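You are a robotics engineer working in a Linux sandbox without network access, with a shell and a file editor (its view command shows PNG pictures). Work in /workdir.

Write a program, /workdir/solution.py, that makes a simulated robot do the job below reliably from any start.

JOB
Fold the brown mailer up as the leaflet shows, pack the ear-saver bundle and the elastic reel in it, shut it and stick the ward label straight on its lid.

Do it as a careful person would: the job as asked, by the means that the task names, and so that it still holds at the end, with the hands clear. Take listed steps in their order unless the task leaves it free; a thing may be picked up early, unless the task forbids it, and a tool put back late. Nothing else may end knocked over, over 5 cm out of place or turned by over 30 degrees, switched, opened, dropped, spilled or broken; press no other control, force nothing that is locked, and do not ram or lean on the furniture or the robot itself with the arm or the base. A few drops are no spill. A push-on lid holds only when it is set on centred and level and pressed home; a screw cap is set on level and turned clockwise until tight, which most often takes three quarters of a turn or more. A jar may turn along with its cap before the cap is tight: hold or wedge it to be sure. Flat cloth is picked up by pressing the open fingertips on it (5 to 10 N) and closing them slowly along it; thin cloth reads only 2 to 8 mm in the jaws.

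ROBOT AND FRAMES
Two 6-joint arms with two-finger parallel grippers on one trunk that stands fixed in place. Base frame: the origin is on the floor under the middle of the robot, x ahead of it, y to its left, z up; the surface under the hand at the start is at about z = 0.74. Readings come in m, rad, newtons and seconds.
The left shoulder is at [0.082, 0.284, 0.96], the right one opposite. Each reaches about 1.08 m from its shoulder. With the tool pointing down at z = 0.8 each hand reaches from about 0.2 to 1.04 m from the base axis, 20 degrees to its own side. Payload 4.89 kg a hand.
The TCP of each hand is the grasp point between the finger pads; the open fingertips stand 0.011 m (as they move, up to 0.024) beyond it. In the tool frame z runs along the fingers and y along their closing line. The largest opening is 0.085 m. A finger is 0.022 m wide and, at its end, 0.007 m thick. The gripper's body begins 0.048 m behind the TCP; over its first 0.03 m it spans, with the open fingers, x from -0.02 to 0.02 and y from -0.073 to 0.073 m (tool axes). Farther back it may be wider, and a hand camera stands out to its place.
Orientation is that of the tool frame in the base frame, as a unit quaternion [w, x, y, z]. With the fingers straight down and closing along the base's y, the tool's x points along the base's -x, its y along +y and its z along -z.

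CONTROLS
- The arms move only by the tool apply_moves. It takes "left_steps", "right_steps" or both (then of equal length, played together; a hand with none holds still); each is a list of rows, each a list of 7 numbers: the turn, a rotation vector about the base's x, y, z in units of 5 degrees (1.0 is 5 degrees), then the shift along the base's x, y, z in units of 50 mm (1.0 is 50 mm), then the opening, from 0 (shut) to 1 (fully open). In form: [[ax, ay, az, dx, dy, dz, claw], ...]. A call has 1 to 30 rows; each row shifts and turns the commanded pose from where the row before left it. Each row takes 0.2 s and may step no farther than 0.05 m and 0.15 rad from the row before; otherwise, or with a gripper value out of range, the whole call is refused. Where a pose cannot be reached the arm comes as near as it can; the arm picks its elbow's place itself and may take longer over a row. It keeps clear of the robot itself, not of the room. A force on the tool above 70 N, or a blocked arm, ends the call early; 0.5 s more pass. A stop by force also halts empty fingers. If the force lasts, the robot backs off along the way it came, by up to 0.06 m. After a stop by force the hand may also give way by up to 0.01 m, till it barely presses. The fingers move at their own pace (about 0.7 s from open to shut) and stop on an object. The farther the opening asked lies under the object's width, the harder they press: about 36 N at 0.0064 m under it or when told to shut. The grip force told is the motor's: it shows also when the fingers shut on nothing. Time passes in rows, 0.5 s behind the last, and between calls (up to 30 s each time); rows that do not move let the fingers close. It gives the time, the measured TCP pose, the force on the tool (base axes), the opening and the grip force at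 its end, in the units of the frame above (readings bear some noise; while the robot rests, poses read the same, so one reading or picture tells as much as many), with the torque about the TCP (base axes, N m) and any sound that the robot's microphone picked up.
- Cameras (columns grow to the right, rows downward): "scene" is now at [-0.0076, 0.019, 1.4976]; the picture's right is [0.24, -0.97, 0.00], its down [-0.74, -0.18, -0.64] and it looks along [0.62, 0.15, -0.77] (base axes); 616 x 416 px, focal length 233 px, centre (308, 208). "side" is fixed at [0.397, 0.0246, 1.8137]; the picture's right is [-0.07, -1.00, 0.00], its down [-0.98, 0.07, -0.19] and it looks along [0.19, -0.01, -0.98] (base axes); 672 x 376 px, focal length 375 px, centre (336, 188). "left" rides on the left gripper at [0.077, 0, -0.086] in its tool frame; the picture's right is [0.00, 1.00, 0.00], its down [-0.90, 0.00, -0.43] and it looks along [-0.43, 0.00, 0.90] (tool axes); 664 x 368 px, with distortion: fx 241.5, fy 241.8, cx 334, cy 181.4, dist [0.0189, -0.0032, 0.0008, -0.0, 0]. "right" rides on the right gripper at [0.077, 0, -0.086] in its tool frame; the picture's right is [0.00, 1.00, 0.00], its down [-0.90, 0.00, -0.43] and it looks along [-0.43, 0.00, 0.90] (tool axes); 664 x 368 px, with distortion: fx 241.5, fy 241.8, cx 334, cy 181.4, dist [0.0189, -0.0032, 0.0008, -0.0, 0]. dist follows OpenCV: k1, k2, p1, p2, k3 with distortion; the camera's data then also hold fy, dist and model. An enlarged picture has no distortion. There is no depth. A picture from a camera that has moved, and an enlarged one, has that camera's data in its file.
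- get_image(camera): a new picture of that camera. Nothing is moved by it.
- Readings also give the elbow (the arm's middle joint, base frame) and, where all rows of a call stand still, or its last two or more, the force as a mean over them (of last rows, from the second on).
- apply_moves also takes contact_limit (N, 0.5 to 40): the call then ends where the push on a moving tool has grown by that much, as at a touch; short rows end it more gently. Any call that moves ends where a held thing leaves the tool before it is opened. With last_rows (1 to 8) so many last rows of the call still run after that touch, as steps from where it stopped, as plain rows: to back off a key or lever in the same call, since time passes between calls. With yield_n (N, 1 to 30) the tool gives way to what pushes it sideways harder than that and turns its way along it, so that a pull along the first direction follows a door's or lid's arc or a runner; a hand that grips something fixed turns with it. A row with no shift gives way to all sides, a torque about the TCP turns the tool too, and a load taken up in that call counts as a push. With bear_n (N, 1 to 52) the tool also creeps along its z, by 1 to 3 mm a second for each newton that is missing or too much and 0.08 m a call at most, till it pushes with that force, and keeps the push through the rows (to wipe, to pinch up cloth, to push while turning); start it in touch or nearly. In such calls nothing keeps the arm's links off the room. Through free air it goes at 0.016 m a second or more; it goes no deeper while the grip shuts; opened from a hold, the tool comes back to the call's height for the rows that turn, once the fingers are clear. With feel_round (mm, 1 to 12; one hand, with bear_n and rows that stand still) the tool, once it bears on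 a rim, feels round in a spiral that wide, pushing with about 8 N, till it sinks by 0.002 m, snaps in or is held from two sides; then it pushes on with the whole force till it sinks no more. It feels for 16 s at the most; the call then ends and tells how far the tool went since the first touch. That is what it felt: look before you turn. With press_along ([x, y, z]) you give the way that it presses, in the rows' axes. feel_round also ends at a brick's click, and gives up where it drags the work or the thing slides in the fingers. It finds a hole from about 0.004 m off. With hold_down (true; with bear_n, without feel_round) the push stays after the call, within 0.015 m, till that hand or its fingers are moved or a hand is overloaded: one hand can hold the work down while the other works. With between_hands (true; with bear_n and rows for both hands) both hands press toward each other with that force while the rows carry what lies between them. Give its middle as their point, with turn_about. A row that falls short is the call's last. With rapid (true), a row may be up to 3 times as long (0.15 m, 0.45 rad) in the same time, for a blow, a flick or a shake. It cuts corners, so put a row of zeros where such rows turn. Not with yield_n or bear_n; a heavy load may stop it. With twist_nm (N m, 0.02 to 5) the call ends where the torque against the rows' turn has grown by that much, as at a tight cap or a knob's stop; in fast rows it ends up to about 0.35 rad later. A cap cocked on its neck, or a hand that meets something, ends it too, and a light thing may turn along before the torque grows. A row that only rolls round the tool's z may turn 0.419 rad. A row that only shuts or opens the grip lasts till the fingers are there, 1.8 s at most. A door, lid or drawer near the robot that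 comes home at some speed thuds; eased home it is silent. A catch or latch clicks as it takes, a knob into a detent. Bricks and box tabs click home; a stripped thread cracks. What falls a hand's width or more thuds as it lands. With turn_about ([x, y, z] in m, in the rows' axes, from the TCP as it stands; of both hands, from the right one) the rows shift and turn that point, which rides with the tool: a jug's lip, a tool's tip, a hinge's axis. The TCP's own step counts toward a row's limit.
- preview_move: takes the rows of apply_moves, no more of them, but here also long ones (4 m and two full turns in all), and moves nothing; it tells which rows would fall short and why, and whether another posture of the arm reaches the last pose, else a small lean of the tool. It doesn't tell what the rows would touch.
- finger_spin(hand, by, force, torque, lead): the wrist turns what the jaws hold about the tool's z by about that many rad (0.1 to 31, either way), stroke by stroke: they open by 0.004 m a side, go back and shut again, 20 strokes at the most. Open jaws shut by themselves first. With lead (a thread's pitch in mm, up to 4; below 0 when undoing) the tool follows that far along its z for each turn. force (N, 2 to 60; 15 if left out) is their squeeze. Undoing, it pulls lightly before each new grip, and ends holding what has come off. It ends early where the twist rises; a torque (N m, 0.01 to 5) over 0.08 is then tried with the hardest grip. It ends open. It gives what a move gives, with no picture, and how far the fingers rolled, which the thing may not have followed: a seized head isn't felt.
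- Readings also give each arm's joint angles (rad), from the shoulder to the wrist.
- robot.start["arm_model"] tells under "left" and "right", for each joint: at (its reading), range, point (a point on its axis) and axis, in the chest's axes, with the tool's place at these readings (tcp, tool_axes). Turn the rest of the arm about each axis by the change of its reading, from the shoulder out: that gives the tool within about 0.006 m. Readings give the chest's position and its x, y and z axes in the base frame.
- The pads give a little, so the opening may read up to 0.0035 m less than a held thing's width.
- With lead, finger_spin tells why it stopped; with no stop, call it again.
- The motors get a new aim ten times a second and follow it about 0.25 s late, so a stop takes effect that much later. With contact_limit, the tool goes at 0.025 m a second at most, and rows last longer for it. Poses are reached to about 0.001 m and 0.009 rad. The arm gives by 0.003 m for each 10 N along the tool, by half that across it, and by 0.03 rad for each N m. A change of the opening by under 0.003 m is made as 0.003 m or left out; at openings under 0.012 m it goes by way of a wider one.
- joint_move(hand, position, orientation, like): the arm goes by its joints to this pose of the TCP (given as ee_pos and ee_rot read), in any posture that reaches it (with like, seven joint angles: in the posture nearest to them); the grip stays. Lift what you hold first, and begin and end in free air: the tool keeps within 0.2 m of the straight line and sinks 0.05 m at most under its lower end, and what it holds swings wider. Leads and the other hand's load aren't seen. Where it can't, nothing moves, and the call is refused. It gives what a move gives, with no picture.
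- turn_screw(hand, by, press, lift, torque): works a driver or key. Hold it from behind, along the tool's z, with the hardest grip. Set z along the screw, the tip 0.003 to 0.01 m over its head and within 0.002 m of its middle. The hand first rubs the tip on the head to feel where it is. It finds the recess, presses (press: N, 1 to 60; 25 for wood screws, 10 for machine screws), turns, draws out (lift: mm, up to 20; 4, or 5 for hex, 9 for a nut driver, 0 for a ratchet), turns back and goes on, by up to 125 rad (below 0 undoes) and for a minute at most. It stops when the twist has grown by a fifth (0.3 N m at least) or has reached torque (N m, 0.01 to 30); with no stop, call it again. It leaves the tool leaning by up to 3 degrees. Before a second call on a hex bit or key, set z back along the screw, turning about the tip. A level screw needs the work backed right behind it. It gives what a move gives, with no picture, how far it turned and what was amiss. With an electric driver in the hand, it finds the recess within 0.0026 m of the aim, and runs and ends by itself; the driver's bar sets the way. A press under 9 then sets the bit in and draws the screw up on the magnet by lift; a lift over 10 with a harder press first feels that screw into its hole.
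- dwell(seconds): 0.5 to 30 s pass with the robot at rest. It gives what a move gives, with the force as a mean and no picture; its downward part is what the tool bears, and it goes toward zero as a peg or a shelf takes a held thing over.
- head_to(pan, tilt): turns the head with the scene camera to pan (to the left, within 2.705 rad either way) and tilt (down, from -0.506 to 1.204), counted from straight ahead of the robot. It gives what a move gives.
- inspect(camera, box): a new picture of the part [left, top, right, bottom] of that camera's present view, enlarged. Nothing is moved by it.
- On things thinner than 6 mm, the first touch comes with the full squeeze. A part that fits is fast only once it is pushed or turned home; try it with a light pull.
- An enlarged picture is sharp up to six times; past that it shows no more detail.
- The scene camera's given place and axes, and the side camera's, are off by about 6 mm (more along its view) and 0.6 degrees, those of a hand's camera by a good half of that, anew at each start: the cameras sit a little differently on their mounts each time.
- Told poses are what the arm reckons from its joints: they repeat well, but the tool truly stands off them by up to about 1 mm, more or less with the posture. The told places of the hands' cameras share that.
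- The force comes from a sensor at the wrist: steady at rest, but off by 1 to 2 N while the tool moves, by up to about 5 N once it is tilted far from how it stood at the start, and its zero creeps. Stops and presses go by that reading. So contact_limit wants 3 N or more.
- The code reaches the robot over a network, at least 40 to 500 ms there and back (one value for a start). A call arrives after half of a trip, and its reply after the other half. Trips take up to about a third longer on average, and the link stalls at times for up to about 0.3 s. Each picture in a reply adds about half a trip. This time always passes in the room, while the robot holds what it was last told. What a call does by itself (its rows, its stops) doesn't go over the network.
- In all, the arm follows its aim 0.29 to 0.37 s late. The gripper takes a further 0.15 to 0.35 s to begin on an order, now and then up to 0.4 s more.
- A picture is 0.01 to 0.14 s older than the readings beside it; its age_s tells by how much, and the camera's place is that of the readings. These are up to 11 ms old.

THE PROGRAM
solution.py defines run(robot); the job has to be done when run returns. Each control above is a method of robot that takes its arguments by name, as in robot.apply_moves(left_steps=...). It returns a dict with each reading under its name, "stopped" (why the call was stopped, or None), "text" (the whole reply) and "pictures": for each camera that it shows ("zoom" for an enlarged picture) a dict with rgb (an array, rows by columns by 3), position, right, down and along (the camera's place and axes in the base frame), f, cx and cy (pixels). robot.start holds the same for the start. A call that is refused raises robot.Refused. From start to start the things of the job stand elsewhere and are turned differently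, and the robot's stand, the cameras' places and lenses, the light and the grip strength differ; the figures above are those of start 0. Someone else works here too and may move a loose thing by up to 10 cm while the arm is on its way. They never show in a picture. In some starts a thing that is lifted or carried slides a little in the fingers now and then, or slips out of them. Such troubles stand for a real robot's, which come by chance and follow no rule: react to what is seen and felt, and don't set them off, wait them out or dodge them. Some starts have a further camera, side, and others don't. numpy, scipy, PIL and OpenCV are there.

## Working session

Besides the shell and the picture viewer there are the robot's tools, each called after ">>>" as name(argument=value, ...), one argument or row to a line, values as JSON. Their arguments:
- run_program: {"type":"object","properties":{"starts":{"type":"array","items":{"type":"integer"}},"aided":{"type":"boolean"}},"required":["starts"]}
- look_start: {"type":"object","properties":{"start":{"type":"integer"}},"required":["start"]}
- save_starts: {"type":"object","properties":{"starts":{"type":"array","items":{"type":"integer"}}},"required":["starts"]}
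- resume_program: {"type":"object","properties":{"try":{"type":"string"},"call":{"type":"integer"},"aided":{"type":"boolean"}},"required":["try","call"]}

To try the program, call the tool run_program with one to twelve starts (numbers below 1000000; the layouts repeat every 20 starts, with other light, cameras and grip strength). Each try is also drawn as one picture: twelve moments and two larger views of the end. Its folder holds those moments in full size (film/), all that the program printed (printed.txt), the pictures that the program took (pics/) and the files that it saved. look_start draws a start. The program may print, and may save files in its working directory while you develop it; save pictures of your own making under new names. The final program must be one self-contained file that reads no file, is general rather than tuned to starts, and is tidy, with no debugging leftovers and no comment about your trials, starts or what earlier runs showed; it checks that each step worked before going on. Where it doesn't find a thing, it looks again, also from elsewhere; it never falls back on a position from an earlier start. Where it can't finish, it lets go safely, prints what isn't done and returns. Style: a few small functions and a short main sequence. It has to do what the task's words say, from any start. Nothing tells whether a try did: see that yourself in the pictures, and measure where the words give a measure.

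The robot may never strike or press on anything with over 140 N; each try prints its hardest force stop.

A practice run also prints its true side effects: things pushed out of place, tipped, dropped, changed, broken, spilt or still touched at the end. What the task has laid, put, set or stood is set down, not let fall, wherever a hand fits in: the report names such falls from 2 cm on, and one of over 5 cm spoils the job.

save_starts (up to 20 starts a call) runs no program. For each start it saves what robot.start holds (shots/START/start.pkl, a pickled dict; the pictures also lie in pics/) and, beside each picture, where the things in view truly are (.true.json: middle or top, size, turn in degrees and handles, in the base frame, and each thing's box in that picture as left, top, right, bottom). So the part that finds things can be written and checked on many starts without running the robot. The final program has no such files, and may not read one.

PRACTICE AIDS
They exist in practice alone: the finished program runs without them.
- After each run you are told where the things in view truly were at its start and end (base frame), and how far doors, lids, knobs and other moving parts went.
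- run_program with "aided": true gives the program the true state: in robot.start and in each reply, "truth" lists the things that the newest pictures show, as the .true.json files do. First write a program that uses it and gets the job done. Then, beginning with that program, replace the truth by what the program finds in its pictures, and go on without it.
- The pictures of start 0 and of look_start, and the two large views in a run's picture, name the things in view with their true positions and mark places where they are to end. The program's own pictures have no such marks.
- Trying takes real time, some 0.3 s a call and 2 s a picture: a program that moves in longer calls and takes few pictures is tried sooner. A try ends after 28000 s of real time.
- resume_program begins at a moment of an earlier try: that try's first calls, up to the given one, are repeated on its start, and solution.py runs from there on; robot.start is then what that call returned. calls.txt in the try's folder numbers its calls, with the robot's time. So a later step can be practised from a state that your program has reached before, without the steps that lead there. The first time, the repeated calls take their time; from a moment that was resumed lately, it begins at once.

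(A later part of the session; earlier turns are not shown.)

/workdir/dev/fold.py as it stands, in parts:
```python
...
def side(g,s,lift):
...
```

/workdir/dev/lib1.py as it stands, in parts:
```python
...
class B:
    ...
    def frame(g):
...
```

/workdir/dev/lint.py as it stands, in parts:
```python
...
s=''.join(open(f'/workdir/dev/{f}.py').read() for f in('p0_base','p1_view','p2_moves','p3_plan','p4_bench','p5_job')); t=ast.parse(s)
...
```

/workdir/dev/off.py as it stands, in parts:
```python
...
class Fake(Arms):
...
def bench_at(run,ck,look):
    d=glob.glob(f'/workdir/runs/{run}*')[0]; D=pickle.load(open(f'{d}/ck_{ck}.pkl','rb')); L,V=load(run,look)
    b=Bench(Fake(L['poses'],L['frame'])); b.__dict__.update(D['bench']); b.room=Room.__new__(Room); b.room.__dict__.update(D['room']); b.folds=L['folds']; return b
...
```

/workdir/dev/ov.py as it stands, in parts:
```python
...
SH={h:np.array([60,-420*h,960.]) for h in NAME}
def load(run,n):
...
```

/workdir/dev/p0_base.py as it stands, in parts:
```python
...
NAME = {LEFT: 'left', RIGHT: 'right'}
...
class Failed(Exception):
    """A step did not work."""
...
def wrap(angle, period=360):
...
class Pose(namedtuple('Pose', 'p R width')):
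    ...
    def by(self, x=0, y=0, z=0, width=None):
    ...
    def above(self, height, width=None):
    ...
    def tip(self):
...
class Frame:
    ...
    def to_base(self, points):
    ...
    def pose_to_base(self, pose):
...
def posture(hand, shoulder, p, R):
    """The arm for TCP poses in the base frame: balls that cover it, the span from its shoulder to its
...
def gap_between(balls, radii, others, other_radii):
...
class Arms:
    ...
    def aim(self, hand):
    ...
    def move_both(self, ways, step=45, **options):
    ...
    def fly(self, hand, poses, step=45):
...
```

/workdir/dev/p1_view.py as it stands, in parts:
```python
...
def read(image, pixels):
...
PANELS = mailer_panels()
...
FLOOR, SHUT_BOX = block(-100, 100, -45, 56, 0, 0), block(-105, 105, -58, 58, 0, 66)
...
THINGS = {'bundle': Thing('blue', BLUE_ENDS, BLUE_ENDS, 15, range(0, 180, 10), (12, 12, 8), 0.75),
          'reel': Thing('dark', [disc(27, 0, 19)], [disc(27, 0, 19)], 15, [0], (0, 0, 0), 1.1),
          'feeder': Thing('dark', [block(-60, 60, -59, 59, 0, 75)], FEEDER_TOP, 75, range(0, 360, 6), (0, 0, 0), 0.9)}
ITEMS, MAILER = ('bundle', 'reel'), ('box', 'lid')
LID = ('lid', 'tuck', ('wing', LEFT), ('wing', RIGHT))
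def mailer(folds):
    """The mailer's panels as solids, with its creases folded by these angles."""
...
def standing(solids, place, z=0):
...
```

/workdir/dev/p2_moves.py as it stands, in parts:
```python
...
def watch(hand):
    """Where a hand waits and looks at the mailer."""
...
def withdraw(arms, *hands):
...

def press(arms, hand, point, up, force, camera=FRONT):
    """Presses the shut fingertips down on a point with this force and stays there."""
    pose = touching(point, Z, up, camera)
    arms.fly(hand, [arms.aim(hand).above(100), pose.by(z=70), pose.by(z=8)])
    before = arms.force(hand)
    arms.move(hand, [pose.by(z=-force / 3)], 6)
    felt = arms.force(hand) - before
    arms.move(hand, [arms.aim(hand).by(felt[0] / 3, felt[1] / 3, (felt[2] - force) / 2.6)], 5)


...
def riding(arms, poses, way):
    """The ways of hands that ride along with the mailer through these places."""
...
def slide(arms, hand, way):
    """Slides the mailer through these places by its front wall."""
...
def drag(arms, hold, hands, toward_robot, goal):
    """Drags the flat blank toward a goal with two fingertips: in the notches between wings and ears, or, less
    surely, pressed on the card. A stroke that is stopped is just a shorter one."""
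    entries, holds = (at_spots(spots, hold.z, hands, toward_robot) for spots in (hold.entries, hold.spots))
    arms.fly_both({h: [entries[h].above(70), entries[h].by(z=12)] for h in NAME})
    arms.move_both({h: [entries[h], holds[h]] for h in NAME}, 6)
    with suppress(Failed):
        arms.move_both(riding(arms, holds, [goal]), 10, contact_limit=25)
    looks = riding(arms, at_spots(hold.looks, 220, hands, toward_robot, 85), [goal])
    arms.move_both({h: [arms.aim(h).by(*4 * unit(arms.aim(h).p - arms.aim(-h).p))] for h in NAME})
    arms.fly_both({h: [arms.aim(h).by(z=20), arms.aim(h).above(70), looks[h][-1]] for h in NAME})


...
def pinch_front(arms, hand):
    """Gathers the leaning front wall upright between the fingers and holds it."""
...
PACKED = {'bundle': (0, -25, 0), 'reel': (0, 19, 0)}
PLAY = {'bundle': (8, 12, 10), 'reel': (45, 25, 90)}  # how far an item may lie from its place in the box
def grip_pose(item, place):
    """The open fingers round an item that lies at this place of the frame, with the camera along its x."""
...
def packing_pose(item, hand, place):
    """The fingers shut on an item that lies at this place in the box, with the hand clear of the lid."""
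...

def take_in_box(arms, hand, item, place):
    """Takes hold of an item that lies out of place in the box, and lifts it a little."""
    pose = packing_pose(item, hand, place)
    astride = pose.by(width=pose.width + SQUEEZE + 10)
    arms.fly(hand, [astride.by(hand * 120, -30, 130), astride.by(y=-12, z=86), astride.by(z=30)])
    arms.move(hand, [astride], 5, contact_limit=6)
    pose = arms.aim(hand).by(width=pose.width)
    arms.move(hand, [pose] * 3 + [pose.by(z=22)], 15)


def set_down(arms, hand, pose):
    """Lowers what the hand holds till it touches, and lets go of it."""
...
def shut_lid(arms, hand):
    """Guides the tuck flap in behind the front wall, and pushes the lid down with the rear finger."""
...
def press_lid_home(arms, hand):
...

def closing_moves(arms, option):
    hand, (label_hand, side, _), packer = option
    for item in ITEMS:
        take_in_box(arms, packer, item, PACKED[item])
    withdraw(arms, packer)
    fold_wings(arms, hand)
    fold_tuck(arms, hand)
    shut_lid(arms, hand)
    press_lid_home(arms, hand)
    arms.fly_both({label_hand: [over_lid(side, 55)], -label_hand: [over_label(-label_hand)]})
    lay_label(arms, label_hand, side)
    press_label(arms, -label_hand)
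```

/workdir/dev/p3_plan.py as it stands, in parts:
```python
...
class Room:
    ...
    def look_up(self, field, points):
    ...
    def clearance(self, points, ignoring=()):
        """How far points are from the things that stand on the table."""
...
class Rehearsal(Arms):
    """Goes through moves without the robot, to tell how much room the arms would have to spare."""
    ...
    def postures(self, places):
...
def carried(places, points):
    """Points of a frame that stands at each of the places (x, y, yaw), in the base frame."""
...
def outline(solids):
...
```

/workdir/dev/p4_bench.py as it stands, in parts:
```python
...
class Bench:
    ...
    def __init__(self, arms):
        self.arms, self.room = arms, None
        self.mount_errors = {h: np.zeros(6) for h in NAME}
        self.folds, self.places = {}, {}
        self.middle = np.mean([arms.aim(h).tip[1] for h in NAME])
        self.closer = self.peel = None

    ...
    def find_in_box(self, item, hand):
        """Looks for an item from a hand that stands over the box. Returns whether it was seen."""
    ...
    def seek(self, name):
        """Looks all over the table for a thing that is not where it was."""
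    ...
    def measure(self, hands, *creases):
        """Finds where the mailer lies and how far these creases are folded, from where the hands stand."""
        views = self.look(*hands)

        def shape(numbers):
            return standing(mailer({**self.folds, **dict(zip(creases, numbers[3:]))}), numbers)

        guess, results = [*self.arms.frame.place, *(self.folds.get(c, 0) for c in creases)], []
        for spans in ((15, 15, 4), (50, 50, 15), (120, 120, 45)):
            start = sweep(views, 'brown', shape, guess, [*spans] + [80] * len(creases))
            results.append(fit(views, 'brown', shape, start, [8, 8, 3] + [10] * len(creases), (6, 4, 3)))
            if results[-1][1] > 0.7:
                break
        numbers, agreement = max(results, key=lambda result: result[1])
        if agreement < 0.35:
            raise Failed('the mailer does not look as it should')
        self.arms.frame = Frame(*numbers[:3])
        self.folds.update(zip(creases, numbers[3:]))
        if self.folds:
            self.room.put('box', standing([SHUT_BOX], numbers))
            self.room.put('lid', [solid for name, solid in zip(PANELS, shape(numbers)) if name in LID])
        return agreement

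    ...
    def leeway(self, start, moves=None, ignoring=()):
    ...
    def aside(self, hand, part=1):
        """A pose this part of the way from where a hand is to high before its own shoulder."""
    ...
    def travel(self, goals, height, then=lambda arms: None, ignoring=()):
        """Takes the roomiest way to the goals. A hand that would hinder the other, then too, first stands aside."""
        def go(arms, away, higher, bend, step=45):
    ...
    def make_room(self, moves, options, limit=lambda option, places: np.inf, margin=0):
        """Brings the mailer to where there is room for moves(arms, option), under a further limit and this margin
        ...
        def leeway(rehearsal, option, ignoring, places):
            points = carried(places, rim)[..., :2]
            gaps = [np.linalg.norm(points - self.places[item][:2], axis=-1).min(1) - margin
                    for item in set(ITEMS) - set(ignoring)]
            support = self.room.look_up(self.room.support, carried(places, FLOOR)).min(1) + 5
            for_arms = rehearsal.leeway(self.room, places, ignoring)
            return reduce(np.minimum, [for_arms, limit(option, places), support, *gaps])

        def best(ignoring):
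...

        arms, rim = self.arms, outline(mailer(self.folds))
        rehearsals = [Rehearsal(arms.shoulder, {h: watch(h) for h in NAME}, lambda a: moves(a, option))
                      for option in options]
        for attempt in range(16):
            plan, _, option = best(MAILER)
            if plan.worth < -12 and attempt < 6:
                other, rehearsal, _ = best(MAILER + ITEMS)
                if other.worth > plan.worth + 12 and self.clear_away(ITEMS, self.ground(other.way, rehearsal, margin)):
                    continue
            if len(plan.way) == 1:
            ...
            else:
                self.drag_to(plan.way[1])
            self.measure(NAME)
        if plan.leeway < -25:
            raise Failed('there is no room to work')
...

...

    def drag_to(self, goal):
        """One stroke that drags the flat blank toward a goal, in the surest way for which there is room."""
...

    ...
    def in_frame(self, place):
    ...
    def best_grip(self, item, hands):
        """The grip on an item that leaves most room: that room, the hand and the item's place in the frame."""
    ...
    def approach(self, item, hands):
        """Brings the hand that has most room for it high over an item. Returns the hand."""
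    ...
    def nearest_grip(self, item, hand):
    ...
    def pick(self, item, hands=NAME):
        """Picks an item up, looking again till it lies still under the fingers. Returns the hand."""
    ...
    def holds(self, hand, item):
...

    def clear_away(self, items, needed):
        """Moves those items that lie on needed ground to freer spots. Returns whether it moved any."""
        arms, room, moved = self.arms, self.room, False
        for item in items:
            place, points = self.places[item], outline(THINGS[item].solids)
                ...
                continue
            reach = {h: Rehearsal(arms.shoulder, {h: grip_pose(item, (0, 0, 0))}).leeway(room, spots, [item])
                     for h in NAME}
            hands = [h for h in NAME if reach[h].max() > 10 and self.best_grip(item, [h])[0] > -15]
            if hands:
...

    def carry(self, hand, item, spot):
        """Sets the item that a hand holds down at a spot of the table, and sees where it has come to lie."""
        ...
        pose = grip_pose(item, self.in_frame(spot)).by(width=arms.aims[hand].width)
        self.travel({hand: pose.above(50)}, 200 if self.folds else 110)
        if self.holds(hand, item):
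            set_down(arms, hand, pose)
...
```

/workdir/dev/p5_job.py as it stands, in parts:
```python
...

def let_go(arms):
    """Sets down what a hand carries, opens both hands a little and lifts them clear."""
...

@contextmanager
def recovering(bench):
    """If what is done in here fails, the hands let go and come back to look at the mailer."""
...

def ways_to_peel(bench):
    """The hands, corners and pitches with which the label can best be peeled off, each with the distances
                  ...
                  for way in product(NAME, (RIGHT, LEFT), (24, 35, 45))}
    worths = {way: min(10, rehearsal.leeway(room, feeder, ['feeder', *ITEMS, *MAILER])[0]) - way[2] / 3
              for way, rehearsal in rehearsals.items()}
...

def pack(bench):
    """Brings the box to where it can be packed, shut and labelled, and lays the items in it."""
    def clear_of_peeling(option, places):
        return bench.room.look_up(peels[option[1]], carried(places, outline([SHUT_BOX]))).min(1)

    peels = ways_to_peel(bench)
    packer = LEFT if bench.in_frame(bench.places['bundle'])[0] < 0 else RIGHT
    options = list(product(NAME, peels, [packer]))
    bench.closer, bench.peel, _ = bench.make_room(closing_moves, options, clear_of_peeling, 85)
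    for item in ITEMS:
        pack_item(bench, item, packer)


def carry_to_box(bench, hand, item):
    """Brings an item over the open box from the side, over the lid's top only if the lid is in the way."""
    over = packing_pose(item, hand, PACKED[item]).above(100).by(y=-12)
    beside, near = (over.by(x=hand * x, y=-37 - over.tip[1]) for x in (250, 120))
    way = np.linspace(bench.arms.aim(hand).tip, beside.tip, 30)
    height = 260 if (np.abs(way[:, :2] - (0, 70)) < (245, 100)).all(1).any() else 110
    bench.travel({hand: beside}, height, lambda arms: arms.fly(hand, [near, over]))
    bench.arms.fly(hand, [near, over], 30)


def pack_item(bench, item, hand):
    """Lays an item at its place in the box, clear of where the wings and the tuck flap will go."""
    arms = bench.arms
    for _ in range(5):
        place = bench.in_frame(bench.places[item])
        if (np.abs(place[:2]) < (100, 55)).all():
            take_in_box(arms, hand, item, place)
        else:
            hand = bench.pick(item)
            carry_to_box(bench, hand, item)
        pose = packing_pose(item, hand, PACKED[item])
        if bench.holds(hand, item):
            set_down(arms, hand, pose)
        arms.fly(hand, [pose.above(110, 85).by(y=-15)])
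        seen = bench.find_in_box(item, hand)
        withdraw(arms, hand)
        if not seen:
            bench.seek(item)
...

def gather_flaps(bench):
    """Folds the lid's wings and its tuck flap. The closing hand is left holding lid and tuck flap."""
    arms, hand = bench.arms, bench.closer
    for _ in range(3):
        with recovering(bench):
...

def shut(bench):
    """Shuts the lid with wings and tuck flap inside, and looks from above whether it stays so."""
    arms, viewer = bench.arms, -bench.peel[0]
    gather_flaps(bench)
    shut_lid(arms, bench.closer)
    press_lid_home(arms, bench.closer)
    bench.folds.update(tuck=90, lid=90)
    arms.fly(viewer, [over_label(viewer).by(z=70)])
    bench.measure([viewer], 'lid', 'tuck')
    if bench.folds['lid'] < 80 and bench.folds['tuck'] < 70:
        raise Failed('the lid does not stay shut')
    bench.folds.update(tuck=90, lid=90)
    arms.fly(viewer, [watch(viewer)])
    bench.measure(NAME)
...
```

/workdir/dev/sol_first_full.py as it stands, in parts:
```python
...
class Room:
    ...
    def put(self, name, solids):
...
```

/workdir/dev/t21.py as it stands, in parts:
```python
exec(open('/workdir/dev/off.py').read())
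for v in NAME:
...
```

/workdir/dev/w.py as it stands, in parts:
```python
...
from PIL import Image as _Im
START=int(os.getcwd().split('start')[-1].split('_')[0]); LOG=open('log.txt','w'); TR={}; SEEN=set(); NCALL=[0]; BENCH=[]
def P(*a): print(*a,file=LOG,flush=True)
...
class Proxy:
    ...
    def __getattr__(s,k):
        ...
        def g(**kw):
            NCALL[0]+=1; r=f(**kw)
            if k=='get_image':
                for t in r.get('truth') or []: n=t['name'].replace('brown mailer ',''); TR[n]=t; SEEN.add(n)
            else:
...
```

```bash
cd /workdir/dev; cat ed.py; mkdir -p bak070; cp p?_*.py bak070/; cat > /tmp/e.py <<'E'
import sys; sys.path.insert(0,'/workdir/dev')
def sub(f,a,b):
    f='/workdir/dev/'+f; s=open(f).read(); assert s.count(a)==1,(f,s.count(a),a); open(f,'w').write(s.replace(a,b))
def cut(f,a,b,new=''):
    f='/workdir/dev/'+f; s=open(f).read(); i=s.index(a); j=s.index(b,i); open(f,'w').write(s[:i]+new+s[j:]); return s[i:j]
E
cat > /tmp/e1.py <<'E'
exec(open('/tmp/e.py').read())
lg=cut('p5_job.py','def let_go','@contextmanager')
sub('p2_moves.py','def press(arms',lg+'def press(arms')
sub('p2_moves.py','''    arms.move_both({h: [entries[h], holds[h]] for h in NAME}, 6)
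    with suppress(Failed):
        arms.move_both(riding(arms, holds, [goal]), 10, contact_limit=25)
''','''    for ways, step in (({h: [entries[h], holds[h]] for h in NAME}, 5), (riding(arms, holds, [goal]), 10)):
        with suppress(Failed):
            arms.move_both(ways, step, contact_limit=25)
''')
sub('p2_moves.py','def take_in_box','''def way_in(item, hand):
    """The poses through which an item comes over the open box from the side."""
    over = packing_pose(item, hand, PACKED[item]).above(100).by(y=-12)
    return [over.by(x=hand * x, y=-37 - over.tip[1]) for x in (250, 120)] + [over]


def take_in_box''')
sub('p2_moves.py','''def closing_moves(arms, option):
    hand, (label_hand, side, _), packer = option
    for item in ITEMS:
        take_in_box(arms, packer, item, PACKED[item])
    withdraw(arms, packer)
''','''def packing_moves(arms, packers):
    for item, hand in packers.items():
        arms.fly(hand, way_in(item, hand) + [packing_pose(item, hand, PACKED[item])])
        withdraw(arms, hand)


def closing_moves(arms, option):
    hand, (label_hand, side, _) = option
''')
# bench
sub('p4_bench.py','for item in set(ITEMS) - set(ignoring)]','for item in set(loose) - set(ignoring)]')
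sub('p4_bench.py','''        arms, rim = self.arms, outline(mailer(self.folds))
''','''        arms, rim = self.arms, outline(mailer(self.folds))
        loose = [item for item in ITEMS if item in self.room.things]
''')
sub('p4_bench.py','if plan.worth < -12 and attempt < 6:','if loose and plan.worth < -12 and attempt < 6:')
sub('p4_bench.py','self.clear_away(ITEMS, self.ground','self.clear_away(loose, self.ground')
cut('p4_bench.py','''            if self.folds:
                self.watch()
                slide(''','''            self.measure(NAME)
        if plan.leeway''','''            try:
                self.slide_along(plan.way[1:]) if self.folds else self.drag_to(plan.way[1])
            except Failed:
                let_go(arms)
''')
sub('p4_bench.py','''    def drag_to(self, goal):''','''    def slide_along(self, way):
        """Slides the mailer through these places, with the hand that has more room at its front wall."""
        self.watch()
        slide(self.arms, max(NAME, key=lambda h: self.leeway({}, lambda arms: pinch_front(arms, h), MAILER)), way)

    def drag_to(self, goal):''')
sub('p4_bench.py','''            reach = {h: Rehearsal(arms.shoulder, {h: grip_pose(item, (0, 0, 0))}).leeway(room, spots, [item])
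                     for h in NAME}
''','''            reach = {h: self.leeway_at(spots, h, item) for h in NAME}
''')
sub('p4_bench.py','''        arms, room, moved = self.arms, self.room, False
''','''        room, moved = self.room, False
''')
sub('p4_bench.py','''    def clear_away(self''','''    def leeway_at(self, spots, hand, item):
        """The room that a hand has to set an item down at each spot, with the other hand standing aside."""
        arms, pose = self.arms, grip_pose(item, (0, 0, 0))
        rehearsal = Rehearsal(arms.shoulder, {hand: pose}, lambda a: a.fly(hand, [pose.above(200)], 200))
        arm = rehearsal.postures(spots)[hand]
        other = posture(-hand, arms.shoulder[-hand], *arms.frame.pose_to_base(self.aside(-hand))[:2])
        gaps = gap_between(arm.balls, arm.radii, other.balls, other.radii).min(1)
        return np.minimum(rehearsal.leeway(self.room, spots, [item]), gaps - 40)

    def clear_away(self''')
sub('p4_bench.py','''    def carry(self, hand''','''    def bring(self, hand, poses):
        """Takes what a hand holds to the first of these poses and on through them: low, unless the lid is near."""
        arms = self.arms
        way = arms.frame.to_base(np.linspace(arms.aim(hand).tip, poses[0].tip, 40))
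        near_lid = self.folds and self.room.look_up(self.room.things['lid'][1], way).min() < 105
        self.travel({hand: poses[0]}, 265 if near_lid else 110, lambda a: a.fly(hand, poses[1:]))
        arms.fly(hand, poses[1:], 30)

    def carry(self, hand''')
sub('p4_bench.py','''        self.travel({hand: pose.above(50)}, 200 if self.folds else 110)
''','''        self.bring(hand, [pose.above(70), pose.above(50)])
''')
sub('p4_bench.py','self.closer = self.peel = None','self.peel = None')
cut('p5_job.py','def pack(bench)','def gather_flaps','''def pack(bench):
    """Lays the items in the box."""
    packers = {item: bench.best_grip(item, NAME)[1] for item in ITEMS}
    bench.make_room(packing_moves, [packers], margin=85)
    for item, hand in packers.items():
        pack_item(bench, item, hand)


def lay_in_box(bench, item, hand):
    """Takes an item, from the table or from a wrong place in the box, and sets it down at its place there.
    Returns whether it is seen in the box afterward."""
    arms, place = bench.arms, bench.in_frame(bench.places[item])
    if (np.abs(place[:2]) < (100, 55)).all():
        take_in_box(arms, hand, item, place)
    else:
        hand = bench.pick(item)
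        bench.bring(hand, way_in(item, hand))
    pose = packing_pose(item, hand, PACKED[item])
    if bench.holds(hand, item):
        set_down(arms, hand, pose)
    arms.fly(hand, [pose.above(110, 85).by(y=-15)])
    seen = bench.find_in_box(item, hand)
    withdraw(arms, hand)
    return seen


def pack_item(bench, item, hand):
    """Gets an item to its place in the box, clear of where the wings and the tuck flap will go."""
    for _ in range(5):
        seen = False
        with recovering(bench):
            seen = lay_in_box(bench, item, hand)
        if not seen:
            bench.seek(item)
        bench.watch()
        bench.measure(NAME)
        off = bench.in_frame(bench.places[item]) - PACKED[item]
        if (np.abs([*off[:2], wrap(off[2], 180)]) <= PLAY[item]).all():
            bench.room.things.pop(item, None)
            return
    raise Failed(f'the {item} is not at its place in the box')


''')
wp=cut('p5_job.py','def ways_to_peel','def pack(bench)')
sub('p5_job.py','def gather_flaps(bench):',wp.replace("['feeder', *ITEMS, *MAILER]","['feeder', *MAILER]")+'def gather_flaps(bench, hand):')
sub('p5_job.py','''    """Folds the lid's wings and its tuck flap. The closing hand is left holding lid and tuck flap."""
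    arms, hand = bench.arms, bench.closer
''','''    """Folds the lid's wings and its tuck flap. This hand is left holding lid and tuck flap."""
    arms = bench.arms
''')
cut('p5_job.py','def shut(bench)','    bench.folds.update(tuck=90, lid=90)','''def shut(bench):
    """Brings the box to where it can be shut and labelled, shuts the lid with wings and tuck flap inside, and
    looks from above whether it stays so."""
    def clear_of_peeling(option, places):
        return bench.room.look_up(peels[option[1]], carried(places, outline([SHUT_BOX]))).min(1)

    arms, peels = bench.arms, ways_to_peel(bench)
    hand, bench.peel = bench.make_room(closing_moves, list(product(NAME, peels)), clear_of_peeling)
    viewer = -bench.peel[0]
    gather_flaps(bench, hand)
    shut_lid(arms, hand)
    press_lid_home(arms, hand)
''')
# dev: trace
sub('w.py','''            NCALL[0]+=1; r=f(**kw)
''','''            NCALL[0]+=1; r=f(**kw)
            if k!='get_image': pickle.dump((NCALL[0],' '.join(x.name for x in traceback.extract_stack()[-9:-1] if x.name!='g'),kw,{a:b for a,b in r.items() if a not in('pictures','truth','text')}),TRACE); TRACE.flush()
''')
sub('w.py',"LOG=open('log.txt','w');","LOG=open('log.txt','w'); TRACE=open('trace.pkl','wb');")
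E
python /tmp/e1.py && ./mkd && python lint.py 2>&1 | tail; grep -n "closer\|carry_to_box" p?_*.py w.py; sed -n '/^def raise/,$p' /dev/null; cat p1_view.py | sed -n '1,110p'
```

```text
def sub(f,a,b,n=1):
    s=open(f).read(); assert s.count(a)>=1,(f,a); open(f,'w').write(s.replace(a,b) if n==0 else s.replace(a,b,n))
def between(f,a,b,new):
    s=open(f).read(); i=s.index(a); j=s.index(b,i) if b else len(s); open(f,'w').write(s[:i]+new+s[j:])
once: ['numpy', 'run']
force {'hand'}
settle {'hand'}
wait {'seconds'}
long Counter({120: 3}) 1888
# ---------------------------------------------------------------- pictures

class View:
    """A picture from a hand's camera: where it was taken from and how card-like, blue or dark each pixel is."""

    def __init__(self, picture, hand, mount_error=np.zeros(6)):
        self.hand = hand
        self.K = np.array([[picture['f'], 0, picture['cx'] - 0.5],
                           [0, picture.get('fy', picture['f']), picture['cy'] - 0.5], [0, 0, 1]])
        left, _, right = np.linalg.svd([picture['right'], picture['down'], picture['along']])
        self.told_axes, self.told_position = left @ right, np.array(picture['position']) * 1000
        self.correct(mount_error)
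        rgb = cv2.undistort(picture['rgb'], self.K, np.array(picture.get('dist', np.zeros(5)), float))
        rgb = cv2.GaussianBlur(rgb.astype('f'), (0, 0), 0.7)
        darkest = rgb.min(2)
        self.rgb = rgb / np.median(rgb[darkest >= np.percentile(darkest, 88)], axis=0)
        red, green, blue = np.moveaxis(self.rgb, 2, 0)
        self.light = self.rgb.mean(2)
        self.brown = np.clip((red - blue) / (red + blue + 0.06) / 0.26, 0, 1.3)
        self.blue = np.clip(((blue - red) / (red + blue + 0.1) - 0.05) / 0.19, 0, 1) * (blue > 0.8 * green)
        self.dark = np.clip((0.67 - self.rgb.max(2)) / 0.22, 0, 1)
        self.pale = np.clip(self.light, 0, 1) * np.clip(1.2 - self.brown, 0, 1)
        self.clear = np.ones_like(self.light)
        self.clear[:3] = self.clear[-3:] = self.clear[:, :3] = self.clear[:, -3:] = 0

    def hide_fingers(self, pose):
        """Leaves out the pixels that the camera's own gripper covers."""
        half, reach = pose.width / 2, finger_reach(pose.width)
        finger = ((13, half - 2, reach + 2), (13, half + 11, reach + 2),
                  (15, half + 23, reach - 42), (15, half - 2, reach - 42))
        links = finger[2], finger[3], (21, half + 34, reach - 46), (21, 76, -62), (21, 8, -58)
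        for part in (finger, links, ((21, 0, -47), (21, 40, -47), (24, 40, -70), (24, 0, -70))):
            for side in NAME:
                corners = np.array([(x * i, y * side, z) for x, y, z in part for i in (-1, 1)])
                cv2.fillConvexPoly(self.clear, cv2.convexHull(self.project(pose.p + corners @ pose.R.T).astype('i')), 0)

    def hide_balls(self, balls, radii):
        for ball, radius in zip(balls, radii):
            if (ball - self.position) @ self.axes[2] > radius:
                outline = self.project(ball + 1.35 * radius * unit(np.argwhere(np.ones((4, 4, 4))) - 1.5))
                cv2.fillConvexPoly(self.clear, cv2.convexHull(outline.astype('i')), 0)

    def correct(self, mount_error):
        """Allows for the camera's shift and turn on its mount."""
        self.position = self.told_position + mount_error[:3] @ self.told_axes
        self.axes = Rotation.from_rotvec(mount_error[3:], degrees=True).as_matrix() @ self.told_axes

    def project(self, points):
        seen = (points - self.position) @ self.axes.T @ self.K.T
        return np.clip(seen[..., :2] / np.maximum(seen[..., 2:], 1), -9000, 9000)

    def sample(self, image, points):
        """An image of this view's size, read at a grid of points in the room."""
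        return read(image, self.project(points))

    def silhouette(self, solids, zoom=1):
        mask = np.zeros(np.multiply(self.light.shape, zoom), 'u1')
        for solid in solids:
            corners = ((self.project(solid) + 0.5) * zoom - 0.5) * 8
            cv2.fillConvexPoly(mask, cv2.convexHull(corners.round().astype('i')), 1, shift=3)
        return mask


def read(image, pixels):
    pixels = pixels.astype('f')
    return cv2.remap(image.astype('f', copy=False), pixels[..., 0], pixels[..., 1], cv2.INTER_LINEAR)


# ---------------------------------------------------------------- shapes

def prism(outline, bottom, top):
    return np.array([(x, y, z) for z in (bottom, top) for x, y in outline], float)


def block(x0, x1, y0, y1, bottom, top):
    return prism([(x0, y0), (x1, y0), (x1, y1), (x0, y1)], bottom, top)


def disc(radius, bottom, top):
    return prism(radius * np.transpose(cos_sin(np.arange(0, 360, 15))), bottom, top)


def mirrored(half):
    return half + [(-x, y) for x, y in half[::-1]]


def mailer_panels():
    """For each panel: the panel it hangs on, its direction and distance from the middle, and its outline."""
    panels = {'floor': (None, Y, 0, mirrored([(103.3, -56.5), (103.3, 56.5)])),
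              'front': ('floor', -Y, 56.5, mirrored([(100, -56.5), (100, -118.5)])),
              'back': ('floor', Y, 56.5, mirrored([(100, 56.5), (100, 119.5)])),
              'lid': ('back', Y, 119.5, mirrored([(92, 119.5), (92, 228)])),
              'tuck': ('lid', Y, 228, mirrored([(86.5, 228), (86.5, 265), (82, 278), (68, 284)]))}
    ear = [(100, 57.5), (147, 57.5), (151, 65), (151, 100), (126, 114.5), (100, 116)]
    sides = {'front ear': ('front', 100, [(x, -y) for x, y in ear]),
             'back ear': ('back', 100, ear),
             'wing': ('lid', 92, [(92, 121), (105, 124), (121, 135), (144, 166), (144, 203), (92, 220)]),
             'outer wall': ('floor', 103.3, [(103.3, -57), (166.3, -57), (166.3, 57), (103.3, 57)]),
             'wall top': ('outer wall', 166.3, [(166.3, -53.5), (173.2, -53.5), (173.2, 53.5), (166.3, 53.5)]),
             'inner wall': ('wall top', 173.2, [(173.2, -53.5), (233, -50.5), (233, 50.5), (173.2, 53.5)])}
    for name, (parent, hinge, outline) in sides.items():
        for side in NAME:
            panels[name, side] = (parent if parent in panels else (parent, side), side * X, hinge,
                                  [(side * x, y) for x, y in outline])
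    return panels


PANELS = mailer_panels()
Thing = namedtuple('Thing', 'colour solids marks level yaws spans least_score')
LABEL_HINGE = np.array([0, -11.5, 0])
```

```bash
cd /workdir/dev; cat > /tmp/e2.py <<'E'
exec(open('/tmp/e.py').read())
sub('p4_bench.py','[pose.above(70), pose.above(50)]','[pose.above(50)]')
sub('p4_bench.py','''                self.slide_along(plan.way[1:]) if self.folds else self.drag_to(plan.way[1])
''','''                if self.folds:
                    self.slide_along(plan.way[1:])
                else:
                    self.drag_to(plan.way[1])
''')
E
python /tmp/e2.py; cat > /tmp/t.py <<'E'
exec(open('/workdir/dev/off.py').read())
import time,os
def wait(s,t): pass
Fake.wait=wait; Fake.force=lambda s,h:np.zeros(3)
for run in sys.argv[1:]:
    d=glob.glob(f'/workdir/runs/{run}')[0]; D=pickle.load(open(d+'/ck_2.pkl','rb'))
    look=max(int(f[-7:-4]) for f in glob.glob(d+'/look*.pkl') if int(f[-7:-4])<=D['n'])
    b=bench_at(run,2,look); b.folds=D['bench']['folds']; t=time.time()
    def measure(hands,*c):
        b.room.put('box', standing([SHUT_BOX], b.arms.frame.place)); b.room.put('lid',[s for n,s in zip(PANELS,standing(mailer(b.folds),b.arms.frame.place)) if n in LID]); print('   slid',b.arms.frame.place)
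    b.measure=measure
    def pick(item,hands=NAME):
        h=b.approach(item,hands); b.arms.fly(h,[b.nearest_grip(item,h).by(z=40)]); del b.room.things[item]; return h
    def carry(h,item,spot):
        print('   carry',item,h,b.places[item],spot); b.bring(h,[grip_pose(item,b.in_frame(spot)).above(50)]); b.places[item]=spot; b.room.put(item,standing(THINGS[item].solids,spot))
    b.pick=pick; b.carry=carry
    ot=b.arms.travel
    print(run,b.arms.frame.place,{k:v for k,v in b.places.items()})
    packers={item:b.best_grip(item,NAME)[1] for item in ITEMS}
    b.make_room(packing_moves,[packers],margin=85)
    for item in ITEMS:
        h=b.pick(item); n=len(b.arms.trace); b.bring(h,way_in(item,h)); tr=b.arms.trace[n:]
        P={k:posture(k,SH[k],np.array([t[k].p for t in tr]),np.array([t[k].R for t in tr])) for k in NAME}
        print('  ',item,packers[item],h,'top %.0f'%max(t[h].tip[2]-740 for t in tr),'span %.0f %.0f'%(P[h].span.min(),P[h].span.max()),'arm %.0f'%gap_between(P[1].balls,P[1].radii,P[-1].balls,P[-1].radii).min(),'room %.0f'%(b.room.clearance(P[h].balls[:,:13])-P[h].radii[:13]).min())
        withdraw(b.arms,h); b.watch()
    peels=ways_to_peel(b)
    o=b.make_room(closing_moves,list(product(NAME,peels)),lambda option,places:b.room.look_up(peels[option[1]],carried(places,outline([SHUT_BOX]))).min(1))
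    r=Rehearsal(SH,{h:watch(h) for h in NAME},lambda a:closing_moves(a,o)); print('   close',o,'%.0f'%r.leeway(b.room,b.arms.frame.place,MAILER)[0],'%.0fs'%(time.time()-t))
E
nproc; for r in 069_start333 069_start312 069_start326 066_start303 066_start311 066_start233 069_start314 069_start317; do python /tmp/t.py $r > /tmp/o_$r.txt 2>&1 & done; wait; cat /tmp/o_0*.txt
```

```text
2
066_start233 [ 407. -344.  259.] {'bundle': array([633., -73.,   0.]), 'reel': array([274., -69.,  -0.]), 'feeder': array([ 403., -819.,  259.])}
   bundle -1 -1 top 110 span 552 739 arm 83 room 11
   reel -1 -1 top 110 span 432 713 arm 54 room 30
   slid [ 551. -132.  244.]
   close (-1, (1, -1, 35)) 18 96s
066_start303 [ 383. -264.  271.] {'bundle': array([616., -23.,   0.]), 'reel': array([ 532., -562.,   -1.]), 'feeder': array([ 533., -720.,  306.])}
   slid [ 423. -270.  278.]
   bundle -1 -1 top 265 span 455 682 arm 116 room 10
   reel 1 1 top 110 span 200 402 arm 108 room 30
   slid [ 526. -104.  248.]
   close (-1, (1, -1, 24)) 23 85s
066_start311 [ 415. -191.  273.] {'bundle': array([642.,   2.,  -0.]), 'reel': array([661., -75.,  -2.]), 'feeder': array([ 339., -700.,  307.])}
   bundle -1 -1 top 265 span 403 677 arm 116 room 14
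   reel -1 -1 top 265 span 346 731 arm 111 room 30
   slid [ 458. -112.  251.]
   close (-1, (1, 1, 24)) 18 55s
069_start312 [ 507. -218.  266.] {'bundle': array([ 332., -109.,   51.]), 'reel': array([ 632., -161.,   -4.]), 'feeder': array([ 507., -730.,  284.])}
   slid [ 489. -277.  288.]
   bundle -1 -1 top 110 span 484 722 arm 112 room 10
   reel -1 -1 top 265 span 458 766 arm 86 room 29
   slid [ 588. -152.  258.]
   close (1, (1, -1, 24)) 20 76s
069_start314 [551. -27. 277.] {'bundle': array([585., 302.,  50.]), 'reel': array([513., 367.,  -6.]), 'feeder': array([ 821., -277.,  283.])}
   bundle -1 -1 top 110 span 407 565 arm 115 room 10
   reel -1 -1 top 110 span 327 535 arm 110 room 30
   close (-1, (1, 1, 24)) 49 40s
069_start317 [ 640. -154.  295.] {'bundle': array([384.,  81.,  46.]), 'reel': array([299., 122.,   1.]), 'feeder': array([ 897., -176.,  327.])}
   bundle -1 -1 top 110 span 371 718 arm 115 room 14
   reel -1 -1 top 110 span 283 702 arm 109 room 33
   close (-1, (1, 1, 24)) 25 37s
069_start326 [ 412. -266.  275.] {'bundle': array([699., -12.,  -1.]), 'reel': array([576., -91.,  -1.]), 'feeder': array([ 606., -669.,  250.])}
   bundle -1 -1 top 265 span 453 727 arm 116 room 10
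   reel -1 -1 top 265 span 407 684 arm 86 room 30
   slid [ 516. -161.  245.]
   close (-1, (1, 1, 45)) 25 78s
069_start333 [ 435. -386.  276.] {'bundle': array([539., -48.,   1.]), 'reel': array([658., -87.,  -0.]), 'feeder': array([ 407., -818.,  259.])}
   slid [ 435. -366.  276.]
   bundle -1 -1 top 110 span 441 772 arm 99 room 10
   reel -1 -1 top 265 span 506 757 arm 50 room 32
   slid [ 576. -146.  254.]
   close (-1, (1, -1, 45)) 13 129s
```

```bash
cd /workdir/dev; ./mkd
```

```text
(no output)
```

>>> run_program(
  starts=[1003,1011,1006,1012,1013,1023,1031,1033,1032,1043,1051],
  aided=true,
)

```text
start 1003: the program ran to its end; ended at 552 s after 200 calls; force stops 0; side effects: none; picture: runs/074_start1003/film.png
truly, at the start (base frame, m): brown mailer middle [0.332, -0.404, 0.741], turned -76.0 degrees; ear-saver bundle middle [0.3, -0.061, 0.749], turned -128.0 degrees; brown mailer inside top [0.336, -0.403, 0.743], turned -76.0 degrees; elastic reel middle [0.514, -0.084, 0.749], turned -74.0 degrees; ward label middle [0.501, -0.752, 0.815], turned -54.0 degrees; brown mailer right back ear middle [0.447, -0.504, 0.741], turned to 0.0 degrees (shut 90.0, open 0.0); brown mailer right outer wall middle [0.365, -0.535, 0.741], turned to -0.0 degrees (shut 90.0, open 0.0); brown mailer back wall middle [0.417, -0.382, 0.741], turned to -0.0 degrees (shut 90.0, open 0.0); brown mailer right lid wing middle [0.53, -0.472, 0.741], turned to 0.0 degrees (shut 90.0, open 0.0); brown mailer right wall top middle [0.374, -0.569, 0.741], turned to 0.0 degrees (shut 90.0, open 0.0); brown mailer right inner wall middle [0.383, -0.602, 0.741], turned to 0.0 degrees (shut 90.0, open 0.0); brown mailer lid middle [0.501, -0.361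, 0.741], turned to -0.0 degrees (shut 90.0, open 0.0); brown mailer right front ear middle [0.279, -0.547, 0.741], turned to -0.0 degrees (shut 90.0, open 0.0); small stock carton middle [0.83, -0.06, 0.785], turned -90.0 degrees; brown mailer front wall middle [0.247, -0.426, 0.741], turned to 0.0 degrees (shut 90.0, open 0.0); brown mailer tuck flap middle [0.581, -0.34, 0.741], turned to -0.0 degrees (shut 90.0, open 0.0)
truly, at the end (base frame, m): brown mailer middle [0.394, -0.311, 0.741], turned -93.0 degrees; ear-saver bundle middle [0.557, 0.002, 0.749], turned 180.0 degrees; brown mailer inside top [0.398, -0.311, 0.743], turned -93.0 degrees; elastic reel middle [0.654, -0.042, 0.749], turned -43.0 degrees; ward label middle [0.501, -0.752, 0.815], turned -54.0 degrees; brown mailer left lid wing middle [0.459, -0.199, 0.86], turned to 0.1 degrees (shut 90.0, open 0.0); brown mailer right lid wing middle [0.446, -0.429, 0.86], turned to 0.6 degrees (shut 90.0, open 0.0); brown mailer left wall top middle [0.4, -0.211, 0.804], turned to 93.3 degrees (shut 90.0, open 0.0); brown mailer tuck flap middle [0.453, -0.314, 0.942], turned to -0.0 degrees (shut 90.0, open 0.0); brown mailer right wall top middle [0.389, -0.411, 0.804], turned to 93.4 degrees (shut 90.0, open 0.0); brown mailer left outer wall middle [0.4, -0.207, 0.773], turned to 89.6 degrees (shut 90.0, open 0.0); brown mailer right outer wall middle [0.388, -0.414, 0.773], turned to 89.6 degrees (shut 90.0, open 0.0); brown mailer left inner wall middle [0.399, -0.214, 0.773], turned to 86.0 degrees (shut 90.0, open 0.0); brown mailer right inner wall middle [0.389, -0.407, 0.773], turned to 85.9 degrees (shut 90.0, open 0.0); brown mailer lid middle [0.452, -0.314, 0.859], turned to 0.1 degrees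 (shut 90.0, open 0.0); brown mailer right back ear middle [0.421, -0.412, 0.772], turned to 89.5 degrees (shut 90.0, open 0.0)
truly, parts that move: brown mailer right back ear turns from 90 (shut) to 0 (open) degrees: 0 at the start, -62.9 to 152.2 on the way, 89.5 at the end; brown mailer right outer wall turns from 90 (shut) to 0 (open) degrees: -0 at the start, -0 to 90.5 on the way, 89.6 at the end; brown mailer back wall turns from 90 (shut) to 0 (open) degrees: -0 at the start, -0 to 157.5 on the way, 89.1 at the end; brown mailer right lid wing turns from 90 (shut) to 0 (open) degrees: 0 at the start, 0 to 0.7 on the way, 0.6 at the end; brown mailer right wall top turns from 90 (shut) to 0 (open) degrees: 0 at the start, 0 to 98.1 on the way, 93.4 at the end; brown mailer right inner wall turns from 90 (shut) to 0 (open) degrees: 0 at the start, 0 to 97.9 on the way, 85.9 at the end; brown mailer lid turns from 90 (shut) to 0 (open) degrees: -0 at the start, -0.4 to 1.6 on the way, 0.1 at the end; brown mailer right front ear turns from 90 (shut) to 0 (open) degrees: -0 at the start, -0.4 to 161.7 on the way, 89.5 at the end

start 1011: the program ran to its end; ended at 807 s after 305 calls; force stops 5, the hardest at 70 N; side effects: none; picture: runs/074_start1011/film.png
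truly, at the start (base frame, m): brown mailer middle [0.409, -0.354, 0.741], turned -150.0 degrees; ear-saver bundle middle [0.382, -0.084, 0.749], turned -46.0 degrees; brown mailer inside top [0.411, -0.357, 0.743], turned -150.0 degrees; elastic reel middle [0.52, -0.038, 0.749], turned -13.0 degrees; ward label middle [0.295, -0.737, 0.815], turned -57.0 degrees; brown mailer tuck flap middle [0.537, -0.577, 0.741], turned to -0.0 degrees (shut 90.0, open 0.0); label feeder middle [0.335, -0.711, 0.777], turned -57.0 degrees; brown mailer right lid wing middle [0.396, -0.563, 0.741], turned to 0.0 degrees (shut 90.0, open 0.0); brown mailer lid middle [0.496, -0.505, 0.741], turned to -0.0 degrees (shut 90.0, open 0.0); brown mailer right back ear middle [0.344, -0.491, 0.741], turned to 0.0 degrees (shut 90.0, open 0.0); brown mailer back wall middle [0.453, -0.43, 0.741], turned to -0.0 degrees (shut 90.0, open 0.0); brown mailer left lid wing middle [0.596, -0.448, 0.741], turned to 0.0 degrees (shut 90.0, open 0.0); brown mailer left front ear middle [0.475, -0.217, 0.741], turned to -0.0 degrees (shut 90.0, open 0.0); brown mailer left back ear middle [0.561, -0.367, 0.741], turned to 0.0 degrees (shut 90.0, open 0.0); brown mailer right outer wall middle [0.292, -0.421, 0.741], turned to -0.0 degrees (shut 90.0, open 0.0); brown mailer left wall top middle [0.557, -0.27, 0.741], turned to 0.0 degrees (shut 90.0, open 0.0)
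truly, at the end (base frame, m): brown mailer middle [0.472, -0.095, 0.741], turned -90.0 degrees; ear-saver bundle middle [0.581, -0.641, 0.749], turned 30.0 degrees; brown mailer inside top [0.476, -0.095, 0.743], turned -90.0 degrees; elastic reel middle [0.416, -0.639, 0.749], turned 167.0 degrees; ward label middle [0.295, -0.737, 0.815], turned -57.0 degrees; brown mailer right lid wing middle [0.53, -0.21, 0.86], turned to 0.2 degrees (shut 90.0, open 0.0); brown mailer left lid wing middle [0.529, 0.021, 0.86], turned to 0.5 degrees (shut 90.0, open 0.0); brown mailer tuck flap middle [0.53, -0.094, 0.942], turned to 0.2 degrees (shut 90.0, open 0.0); brown mailer right wall top middle [0.472, -0.195, 0.804], turned to 94.5 degrees (shut 90.0, open 0.0); brown mailer left wall top middle [0.471, 0.005, 0.804], turned to 92.9 degrees (shut 90.0, open 0.0); brown mailer right outer wall middle [0.472, -0.198, 0.773], turned to 89.6 degrees (shut 90.0, open 0.0); brown mailer left outer wall middle [0.471, 0.009, 0.773], turned to 89.6 degrees (shut 90.0, open 0.0); brown mailer right inner wall middle [0.472, -0.191, 0.773], turned to 84.8 degrees (shut 90.0, open 0.0); brown mailer left inner wall middle [0.471, 0.002, 0.773], turned to 86.4 degrees (shut 90.0, open 0.0); brown mailer lid middle [0.53, -0.094, 0.859], turned to 0.1 degrees (shut 90.0, open 0.0); brown mailer right back ear middle [0.504, -0.195, 0.772], turned to 89.5 degrees (shut 90.0, open 0.0)
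truly, parts that move: brown mailer tuck flap turns from 90 (shut) to 0 (open) degrees: -0 at the start, -0 to 0.3 on the way, 0.2 at the end; brown mailer right lid wing turns from 90 (shut) to 0 (open) degrees: 0 at the start, 0 to 0.9 on the way, 0.2 at the end; brown mailer lid turns from 90 (shut) to 0 (open) degrees: -0 at the start, -0.1 to 1.5 on the way, 0.1 at the end; brown mailer right back ear turns from 90 (shut) to 0 (open) degrees: 0 at the start, -63.2 to 153.4 on the way, 89.5 at the end; brown mailer back wall turns from 90 (shut) to 0 (open) degrees: -0 at the start, -0.1 to 157.5 on the way, 89.3 at the end; brown mailer left lid wing turns from 90 (shut) to 0 (open) degrees: 0 at the start, 0 to 0.6 on the way, 0.5 at the end; brown mailer left front ear turns from 90 (shut) to 0 (open) degrees: -0 at the start, -0.2 to 159.1 on the way, 89.5 at the end; brown mailer left back ear turns from 90 (shut) to 0 (open) degrees: 0 at the start, -63 to 152.8 on the way, 89.5 at the end

start 1006: the program ran to its end; ended at 447 s after 170 calls; force stops 0; side effects: none; picture: runs/074_start1006/film.png
truly, at the start (base frame, m): brown mailer middle [0.487, -0.344, 0.741], turned -83.0 degrees; ear-saver bundle middle [0.702, -0.015, 0.749], turned -1.0 degrees; brown mailer inside top [0.491, -0.343, 0.743], turned -83.0 degrees; elastic reel middle [0.577, -0.093, 0.749], turned 73.0 degrees; ward label middle [0.565, -0.657, 0.815], turned -111.0 degrees; brown mailer left inner wall middle [0.463, -0.141, 0.741], turned to 0.0 degrees (shut 90.0, open 0.0); brown mailer left wall top middle [0.467, -0.175, 0.741], turned to 0.0 degrees (shut 90.0, open 0.0); brown mailer left back ear middle [0.558, -0.209, 0.741], turned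 to 0.0 degrees (shut 90.0, open 0.0); brown mailer left outer wall middle [0.471, -0.21, 0.741], turned to -0.0 degrees (shut 90.0, open 0.0); brown mailer left lid wing middle [0.647, -0.208, 0.741], turned to 0.0 degrees (shut 90.0, open 0.0); brown mailer right inner wall middle [0.512, -0.546, 0.741], turned to 0.0 degrees (shut 90.0, open 0.0); brown mailer right wall top middle [0.508, -0.512, 0.741], turned to 0.0 degrees (shut 90.0, open 0.0); brown mailer right outer wall middle [0.504, -0.478, 0.741], turned to -0.0 degrees (shut 90.0, open 0.0); brown mailer right front ear middle [0.416, -0.478, 0.741], turned to -0.0 degrees (shut 90.0, open 0.0); label feeder middle [0.609, -0.674, 0.777], turned -111.0 degrees; brown mailer right back ear middle [0.588, -0.457, 0.741], turned to 0.0 degrees (shut 90.0, open 0.0)
truly, at the end (base frame, m): brown mailer middle [0.401, -0.279, 0.741], turned -88.0 degrees; ear-saver bundle middle [0.702, -0.015, 0.749], turned -1.0 degrees; brown mailer inside top [0.405, -0.279, 0.743], turned -88.0 degrees; elastic reel middle [0.591, -0.094, 0.749], turned 72.0 degrees; ward label middle [0.565, -0.657, 0.815], turned -111.0 degrees; brown mailer left lid wing middle [0.456, -0.162, 0.86], turned to 0.1 degrees (shut 90.0, open 0.0); brown mailer right lid wing middle [0.462, -0.392, 0.86], turned to 0.6 degrees (shut 90.0, open 0.0); brown mailer left wall top middle [0.398, -0.178, 0.804], turned to 93.5 degrees (shut 90.0, open 0.0); brown mailer tuck flap middle [0.46, -0.277, 0.942], turned to -0.0 degrees (shut 90.0, open 0.0); brown mailer right wall top middle [0.404, -0.379, 0.804], turned to 93.4 degrees (shut 90.0, open 0.0); brown mailer left outer wall middle [0.398, -0.175, 0.773], turned to 89.6 degrees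 (shut 90.0, open 0.0); brown mailer right outer wall middle [0.404, -0.382, 0.773], turned to 89.6 degrees (shut 90.0, open 0.0); brown mailer left inner wall middle [0.398, -0.182, 0.773], turned to 85.8 degrees (shut 90.0, open 0.0); brown mailer right inner wall middle [0.404, -0.375, 0.773], turned to 85.9 degrees (shut 90.0, open 0.0); brown mailer lid middle [0.459, -0.277, 0.859], turned to 0.1 degrees (shut 90.0, open 0.0); brown mailer right back ear middle [0.436, -0.378, 0.772], turned to 89.5 degrees (shut 90.0, open 0.0)
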